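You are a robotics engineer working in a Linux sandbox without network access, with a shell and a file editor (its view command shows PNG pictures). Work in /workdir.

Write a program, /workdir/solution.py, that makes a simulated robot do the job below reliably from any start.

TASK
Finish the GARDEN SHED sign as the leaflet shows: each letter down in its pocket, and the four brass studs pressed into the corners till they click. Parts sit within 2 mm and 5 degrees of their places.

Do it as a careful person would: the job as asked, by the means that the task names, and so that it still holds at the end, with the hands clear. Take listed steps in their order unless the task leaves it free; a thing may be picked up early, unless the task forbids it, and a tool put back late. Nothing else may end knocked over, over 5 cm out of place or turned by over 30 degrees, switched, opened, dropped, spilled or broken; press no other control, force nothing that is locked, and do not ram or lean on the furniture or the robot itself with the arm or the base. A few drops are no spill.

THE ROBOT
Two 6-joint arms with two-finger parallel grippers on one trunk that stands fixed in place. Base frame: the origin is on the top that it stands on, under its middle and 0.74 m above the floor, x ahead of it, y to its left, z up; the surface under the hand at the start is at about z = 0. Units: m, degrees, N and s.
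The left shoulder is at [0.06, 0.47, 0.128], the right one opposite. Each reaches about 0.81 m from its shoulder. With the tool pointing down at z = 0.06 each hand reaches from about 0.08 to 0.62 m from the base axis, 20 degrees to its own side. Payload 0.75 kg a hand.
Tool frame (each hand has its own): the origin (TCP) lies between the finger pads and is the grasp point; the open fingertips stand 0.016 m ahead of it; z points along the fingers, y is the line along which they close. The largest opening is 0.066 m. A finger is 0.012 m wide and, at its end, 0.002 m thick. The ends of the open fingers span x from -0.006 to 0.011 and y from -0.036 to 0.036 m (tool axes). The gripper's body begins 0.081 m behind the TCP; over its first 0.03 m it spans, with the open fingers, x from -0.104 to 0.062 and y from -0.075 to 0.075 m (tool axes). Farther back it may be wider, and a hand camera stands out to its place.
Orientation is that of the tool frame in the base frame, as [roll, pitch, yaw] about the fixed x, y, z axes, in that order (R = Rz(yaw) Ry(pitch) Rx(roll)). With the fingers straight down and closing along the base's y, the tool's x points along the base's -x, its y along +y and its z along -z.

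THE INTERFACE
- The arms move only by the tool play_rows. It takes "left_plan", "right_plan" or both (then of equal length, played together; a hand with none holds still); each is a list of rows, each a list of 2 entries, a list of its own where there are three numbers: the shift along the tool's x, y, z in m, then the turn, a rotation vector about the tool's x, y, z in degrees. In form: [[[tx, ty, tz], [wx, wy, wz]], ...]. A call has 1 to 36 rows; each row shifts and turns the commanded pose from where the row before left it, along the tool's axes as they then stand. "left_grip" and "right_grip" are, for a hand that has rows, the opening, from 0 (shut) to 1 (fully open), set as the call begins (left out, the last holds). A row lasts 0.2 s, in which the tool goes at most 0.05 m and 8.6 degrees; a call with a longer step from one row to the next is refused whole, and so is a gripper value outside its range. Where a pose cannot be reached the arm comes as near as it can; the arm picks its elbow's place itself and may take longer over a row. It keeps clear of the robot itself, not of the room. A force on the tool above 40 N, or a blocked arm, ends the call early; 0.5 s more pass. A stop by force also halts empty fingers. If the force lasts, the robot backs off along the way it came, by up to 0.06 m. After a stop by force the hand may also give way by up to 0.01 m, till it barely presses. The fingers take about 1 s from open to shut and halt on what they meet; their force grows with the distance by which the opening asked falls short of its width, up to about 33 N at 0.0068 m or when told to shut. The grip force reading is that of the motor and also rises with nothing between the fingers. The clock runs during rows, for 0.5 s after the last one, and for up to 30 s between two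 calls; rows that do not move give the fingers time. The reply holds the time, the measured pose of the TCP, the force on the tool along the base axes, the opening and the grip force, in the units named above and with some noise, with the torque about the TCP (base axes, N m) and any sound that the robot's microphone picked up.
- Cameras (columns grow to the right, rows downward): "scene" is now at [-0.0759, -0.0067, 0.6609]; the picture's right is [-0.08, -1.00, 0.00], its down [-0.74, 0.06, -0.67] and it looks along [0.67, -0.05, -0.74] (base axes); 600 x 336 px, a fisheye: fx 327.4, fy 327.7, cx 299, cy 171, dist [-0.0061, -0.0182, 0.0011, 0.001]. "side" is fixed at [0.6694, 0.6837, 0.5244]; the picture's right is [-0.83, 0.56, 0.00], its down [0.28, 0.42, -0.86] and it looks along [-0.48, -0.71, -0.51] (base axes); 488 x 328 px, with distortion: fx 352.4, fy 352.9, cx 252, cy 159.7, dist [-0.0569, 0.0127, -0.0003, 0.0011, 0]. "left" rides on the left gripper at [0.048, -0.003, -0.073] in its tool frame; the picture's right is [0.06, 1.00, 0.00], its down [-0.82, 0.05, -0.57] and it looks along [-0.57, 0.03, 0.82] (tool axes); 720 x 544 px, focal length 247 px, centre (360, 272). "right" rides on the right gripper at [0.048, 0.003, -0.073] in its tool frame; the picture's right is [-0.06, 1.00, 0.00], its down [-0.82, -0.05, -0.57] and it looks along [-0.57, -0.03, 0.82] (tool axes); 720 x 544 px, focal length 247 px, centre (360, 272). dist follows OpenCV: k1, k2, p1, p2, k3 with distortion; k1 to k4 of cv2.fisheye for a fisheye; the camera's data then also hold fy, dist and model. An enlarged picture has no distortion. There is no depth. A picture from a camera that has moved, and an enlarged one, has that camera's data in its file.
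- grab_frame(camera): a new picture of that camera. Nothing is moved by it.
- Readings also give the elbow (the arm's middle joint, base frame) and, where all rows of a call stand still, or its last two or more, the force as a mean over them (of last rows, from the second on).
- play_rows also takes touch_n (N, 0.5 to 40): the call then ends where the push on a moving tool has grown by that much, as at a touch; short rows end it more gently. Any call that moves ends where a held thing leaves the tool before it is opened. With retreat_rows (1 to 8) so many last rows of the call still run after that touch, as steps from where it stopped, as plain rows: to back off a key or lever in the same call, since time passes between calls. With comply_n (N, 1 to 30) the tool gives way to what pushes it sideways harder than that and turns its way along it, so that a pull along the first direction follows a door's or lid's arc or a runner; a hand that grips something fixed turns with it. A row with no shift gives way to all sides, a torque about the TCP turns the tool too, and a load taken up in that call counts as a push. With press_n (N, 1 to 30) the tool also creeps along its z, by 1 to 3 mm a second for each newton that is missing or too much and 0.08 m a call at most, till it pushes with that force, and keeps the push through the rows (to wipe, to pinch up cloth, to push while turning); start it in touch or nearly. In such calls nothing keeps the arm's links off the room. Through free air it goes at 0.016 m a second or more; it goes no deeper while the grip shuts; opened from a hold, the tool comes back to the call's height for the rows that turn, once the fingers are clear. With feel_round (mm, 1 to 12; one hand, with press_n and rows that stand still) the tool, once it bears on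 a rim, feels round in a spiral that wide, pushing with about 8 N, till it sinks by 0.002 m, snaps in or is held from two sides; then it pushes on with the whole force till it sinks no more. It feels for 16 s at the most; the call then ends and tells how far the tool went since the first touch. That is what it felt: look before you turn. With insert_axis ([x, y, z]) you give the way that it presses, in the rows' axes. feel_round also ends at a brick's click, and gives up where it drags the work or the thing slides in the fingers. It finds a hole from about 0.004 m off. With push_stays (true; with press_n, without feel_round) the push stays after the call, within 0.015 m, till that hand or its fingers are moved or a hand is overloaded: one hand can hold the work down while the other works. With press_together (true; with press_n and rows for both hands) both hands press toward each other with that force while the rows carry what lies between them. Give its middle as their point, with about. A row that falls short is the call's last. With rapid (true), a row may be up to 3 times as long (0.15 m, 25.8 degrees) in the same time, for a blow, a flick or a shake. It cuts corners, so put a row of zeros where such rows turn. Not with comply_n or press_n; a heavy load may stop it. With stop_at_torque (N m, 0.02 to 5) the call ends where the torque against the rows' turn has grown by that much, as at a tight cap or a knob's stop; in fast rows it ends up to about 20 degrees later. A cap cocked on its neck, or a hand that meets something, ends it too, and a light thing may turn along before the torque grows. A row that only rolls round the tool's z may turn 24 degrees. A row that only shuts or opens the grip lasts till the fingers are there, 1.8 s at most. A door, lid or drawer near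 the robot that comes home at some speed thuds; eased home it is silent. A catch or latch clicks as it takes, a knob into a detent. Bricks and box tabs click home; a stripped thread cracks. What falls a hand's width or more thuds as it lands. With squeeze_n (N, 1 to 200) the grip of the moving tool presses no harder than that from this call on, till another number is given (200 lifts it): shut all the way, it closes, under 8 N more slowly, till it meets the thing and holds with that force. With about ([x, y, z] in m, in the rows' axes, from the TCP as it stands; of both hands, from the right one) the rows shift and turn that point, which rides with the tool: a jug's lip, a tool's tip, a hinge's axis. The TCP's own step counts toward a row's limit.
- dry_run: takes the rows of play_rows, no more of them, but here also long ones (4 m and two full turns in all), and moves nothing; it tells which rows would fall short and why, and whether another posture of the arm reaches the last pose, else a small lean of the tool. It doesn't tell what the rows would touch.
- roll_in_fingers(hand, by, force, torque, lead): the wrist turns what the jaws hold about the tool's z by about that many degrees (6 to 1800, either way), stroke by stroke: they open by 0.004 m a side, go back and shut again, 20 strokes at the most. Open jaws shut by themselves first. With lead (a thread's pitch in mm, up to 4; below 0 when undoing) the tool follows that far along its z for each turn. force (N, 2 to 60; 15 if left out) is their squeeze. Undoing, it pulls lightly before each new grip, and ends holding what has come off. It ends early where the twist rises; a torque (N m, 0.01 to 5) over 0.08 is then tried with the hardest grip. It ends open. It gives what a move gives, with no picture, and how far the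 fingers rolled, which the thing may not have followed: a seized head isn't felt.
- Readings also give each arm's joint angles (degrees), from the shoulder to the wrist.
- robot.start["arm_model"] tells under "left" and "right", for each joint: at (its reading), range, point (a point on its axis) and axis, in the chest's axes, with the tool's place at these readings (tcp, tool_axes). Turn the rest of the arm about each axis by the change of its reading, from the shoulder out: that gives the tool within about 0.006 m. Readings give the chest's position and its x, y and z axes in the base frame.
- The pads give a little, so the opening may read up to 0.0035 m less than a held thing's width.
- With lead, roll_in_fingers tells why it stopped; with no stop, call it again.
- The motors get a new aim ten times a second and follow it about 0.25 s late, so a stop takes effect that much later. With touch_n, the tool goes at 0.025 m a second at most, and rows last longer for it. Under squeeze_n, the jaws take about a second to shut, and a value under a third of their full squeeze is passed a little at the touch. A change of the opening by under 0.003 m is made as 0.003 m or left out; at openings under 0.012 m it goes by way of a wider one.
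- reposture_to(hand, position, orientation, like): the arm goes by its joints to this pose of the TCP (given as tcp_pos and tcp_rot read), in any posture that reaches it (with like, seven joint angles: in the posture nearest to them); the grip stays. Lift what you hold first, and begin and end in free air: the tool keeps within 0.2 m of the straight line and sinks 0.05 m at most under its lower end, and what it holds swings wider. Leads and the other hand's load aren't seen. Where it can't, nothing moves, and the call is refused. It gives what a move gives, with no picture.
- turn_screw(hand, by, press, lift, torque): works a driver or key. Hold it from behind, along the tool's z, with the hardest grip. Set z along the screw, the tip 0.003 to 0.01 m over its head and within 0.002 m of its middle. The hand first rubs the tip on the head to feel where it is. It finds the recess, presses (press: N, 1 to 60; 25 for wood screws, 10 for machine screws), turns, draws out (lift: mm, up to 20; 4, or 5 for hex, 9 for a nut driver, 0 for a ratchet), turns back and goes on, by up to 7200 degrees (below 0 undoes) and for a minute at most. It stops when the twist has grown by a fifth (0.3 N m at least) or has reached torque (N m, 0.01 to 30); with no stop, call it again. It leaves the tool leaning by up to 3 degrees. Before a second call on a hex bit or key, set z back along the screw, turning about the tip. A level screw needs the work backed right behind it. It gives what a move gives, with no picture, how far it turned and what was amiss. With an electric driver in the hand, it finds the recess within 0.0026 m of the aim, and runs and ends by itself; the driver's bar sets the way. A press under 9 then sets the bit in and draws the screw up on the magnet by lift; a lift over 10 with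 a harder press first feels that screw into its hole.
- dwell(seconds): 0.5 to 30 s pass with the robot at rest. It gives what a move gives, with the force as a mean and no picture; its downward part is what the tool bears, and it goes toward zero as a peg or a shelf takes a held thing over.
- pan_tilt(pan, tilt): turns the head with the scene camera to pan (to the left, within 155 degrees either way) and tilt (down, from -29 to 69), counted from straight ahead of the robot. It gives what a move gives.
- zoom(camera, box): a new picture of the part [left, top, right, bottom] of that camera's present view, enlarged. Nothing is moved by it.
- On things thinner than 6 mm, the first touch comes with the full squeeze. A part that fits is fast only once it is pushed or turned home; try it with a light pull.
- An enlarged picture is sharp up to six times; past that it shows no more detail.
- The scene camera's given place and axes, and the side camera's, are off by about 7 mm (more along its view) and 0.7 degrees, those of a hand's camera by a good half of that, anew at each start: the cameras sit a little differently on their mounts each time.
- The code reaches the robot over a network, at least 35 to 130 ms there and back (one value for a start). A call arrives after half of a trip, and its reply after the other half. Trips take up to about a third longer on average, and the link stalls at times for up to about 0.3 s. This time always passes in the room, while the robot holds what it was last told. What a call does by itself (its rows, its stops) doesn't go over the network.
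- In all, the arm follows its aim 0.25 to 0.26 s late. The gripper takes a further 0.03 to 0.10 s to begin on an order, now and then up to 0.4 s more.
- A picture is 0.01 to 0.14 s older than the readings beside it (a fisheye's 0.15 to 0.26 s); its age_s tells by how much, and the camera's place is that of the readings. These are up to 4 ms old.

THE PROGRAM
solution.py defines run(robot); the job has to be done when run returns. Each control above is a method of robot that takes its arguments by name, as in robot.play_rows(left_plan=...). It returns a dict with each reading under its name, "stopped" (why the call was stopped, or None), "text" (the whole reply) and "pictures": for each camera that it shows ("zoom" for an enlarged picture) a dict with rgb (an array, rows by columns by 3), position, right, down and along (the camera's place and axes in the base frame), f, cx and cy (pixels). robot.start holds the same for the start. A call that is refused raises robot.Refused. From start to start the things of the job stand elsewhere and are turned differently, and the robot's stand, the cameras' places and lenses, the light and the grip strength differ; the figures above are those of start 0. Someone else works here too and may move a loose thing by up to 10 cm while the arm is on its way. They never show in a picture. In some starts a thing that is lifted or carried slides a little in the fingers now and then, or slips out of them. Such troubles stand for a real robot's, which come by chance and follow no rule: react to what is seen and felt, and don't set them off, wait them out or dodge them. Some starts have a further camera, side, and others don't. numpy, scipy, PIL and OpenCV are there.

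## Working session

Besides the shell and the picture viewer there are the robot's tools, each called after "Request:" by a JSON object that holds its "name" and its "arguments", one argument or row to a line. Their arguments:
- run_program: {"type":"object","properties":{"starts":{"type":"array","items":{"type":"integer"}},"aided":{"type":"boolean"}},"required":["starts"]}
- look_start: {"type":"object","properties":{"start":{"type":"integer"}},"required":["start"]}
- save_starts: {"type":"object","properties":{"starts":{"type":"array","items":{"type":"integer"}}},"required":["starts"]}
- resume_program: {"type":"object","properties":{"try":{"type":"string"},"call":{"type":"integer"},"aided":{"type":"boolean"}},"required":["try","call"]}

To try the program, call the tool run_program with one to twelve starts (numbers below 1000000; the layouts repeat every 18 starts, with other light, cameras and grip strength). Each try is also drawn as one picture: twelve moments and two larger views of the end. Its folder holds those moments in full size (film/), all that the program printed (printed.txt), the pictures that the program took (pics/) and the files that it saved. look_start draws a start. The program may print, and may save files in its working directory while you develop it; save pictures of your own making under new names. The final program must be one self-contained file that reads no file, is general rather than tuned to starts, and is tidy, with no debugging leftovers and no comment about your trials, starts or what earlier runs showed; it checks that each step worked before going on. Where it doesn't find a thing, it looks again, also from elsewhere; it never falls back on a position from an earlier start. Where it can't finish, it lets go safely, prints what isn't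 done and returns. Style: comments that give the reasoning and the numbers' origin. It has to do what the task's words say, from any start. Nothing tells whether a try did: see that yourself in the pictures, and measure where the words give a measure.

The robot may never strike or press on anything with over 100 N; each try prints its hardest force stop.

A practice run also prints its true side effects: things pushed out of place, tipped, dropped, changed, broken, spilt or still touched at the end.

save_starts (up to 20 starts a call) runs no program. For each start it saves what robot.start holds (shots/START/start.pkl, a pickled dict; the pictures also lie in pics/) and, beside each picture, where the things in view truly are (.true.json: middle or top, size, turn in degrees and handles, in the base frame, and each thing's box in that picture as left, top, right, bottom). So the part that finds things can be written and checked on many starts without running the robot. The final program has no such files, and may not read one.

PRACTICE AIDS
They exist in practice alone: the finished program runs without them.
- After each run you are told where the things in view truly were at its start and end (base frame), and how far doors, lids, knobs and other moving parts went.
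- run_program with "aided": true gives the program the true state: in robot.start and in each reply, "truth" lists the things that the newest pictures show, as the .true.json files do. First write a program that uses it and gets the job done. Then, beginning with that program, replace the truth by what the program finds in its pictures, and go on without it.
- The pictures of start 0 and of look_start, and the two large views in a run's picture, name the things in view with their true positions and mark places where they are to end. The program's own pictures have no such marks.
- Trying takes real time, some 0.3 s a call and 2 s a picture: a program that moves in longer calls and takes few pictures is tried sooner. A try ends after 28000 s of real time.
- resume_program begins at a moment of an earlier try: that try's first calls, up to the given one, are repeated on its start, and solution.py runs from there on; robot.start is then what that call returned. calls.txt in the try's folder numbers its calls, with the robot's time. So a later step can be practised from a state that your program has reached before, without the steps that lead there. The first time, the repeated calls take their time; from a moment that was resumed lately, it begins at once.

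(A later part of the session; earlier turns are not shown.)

View /workdir/v/a.png

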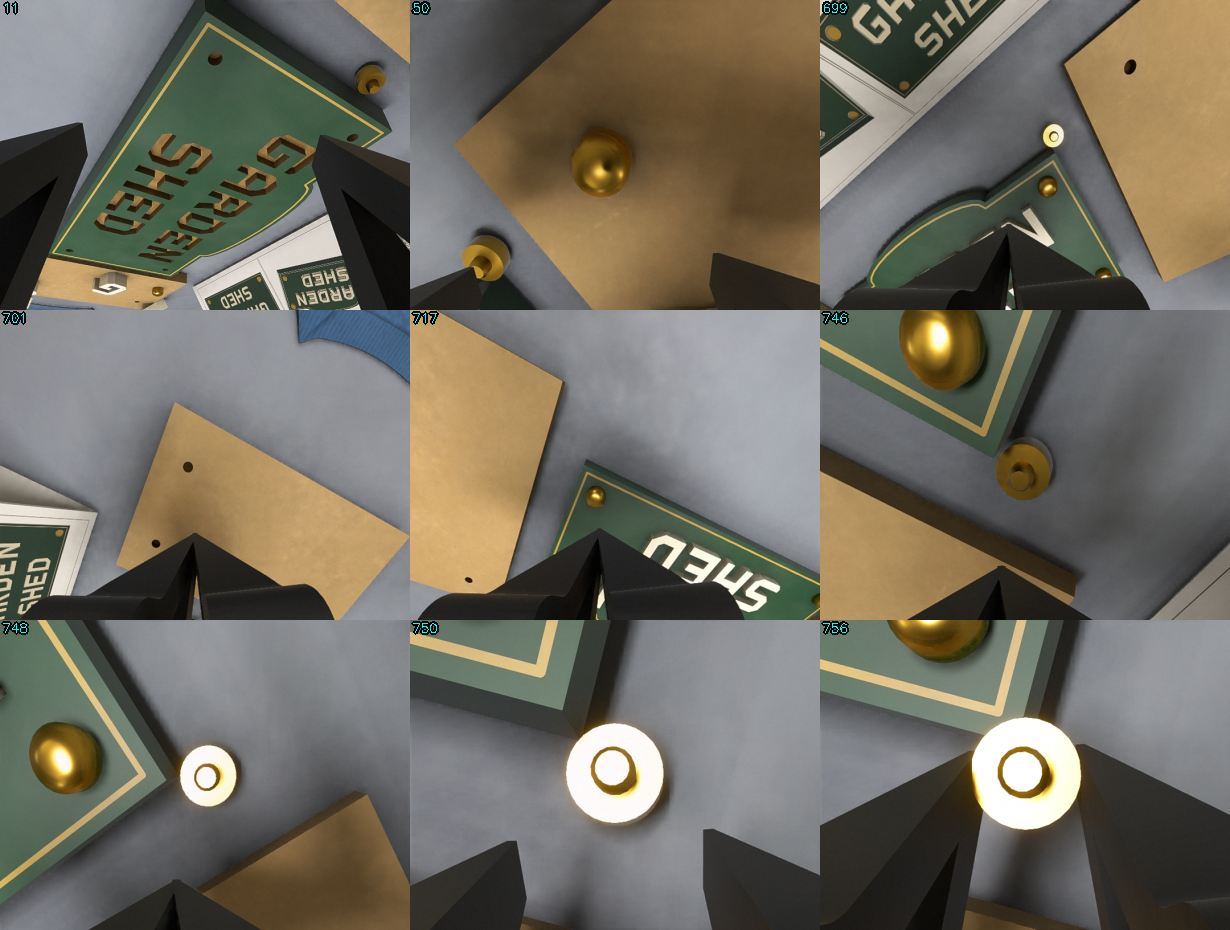

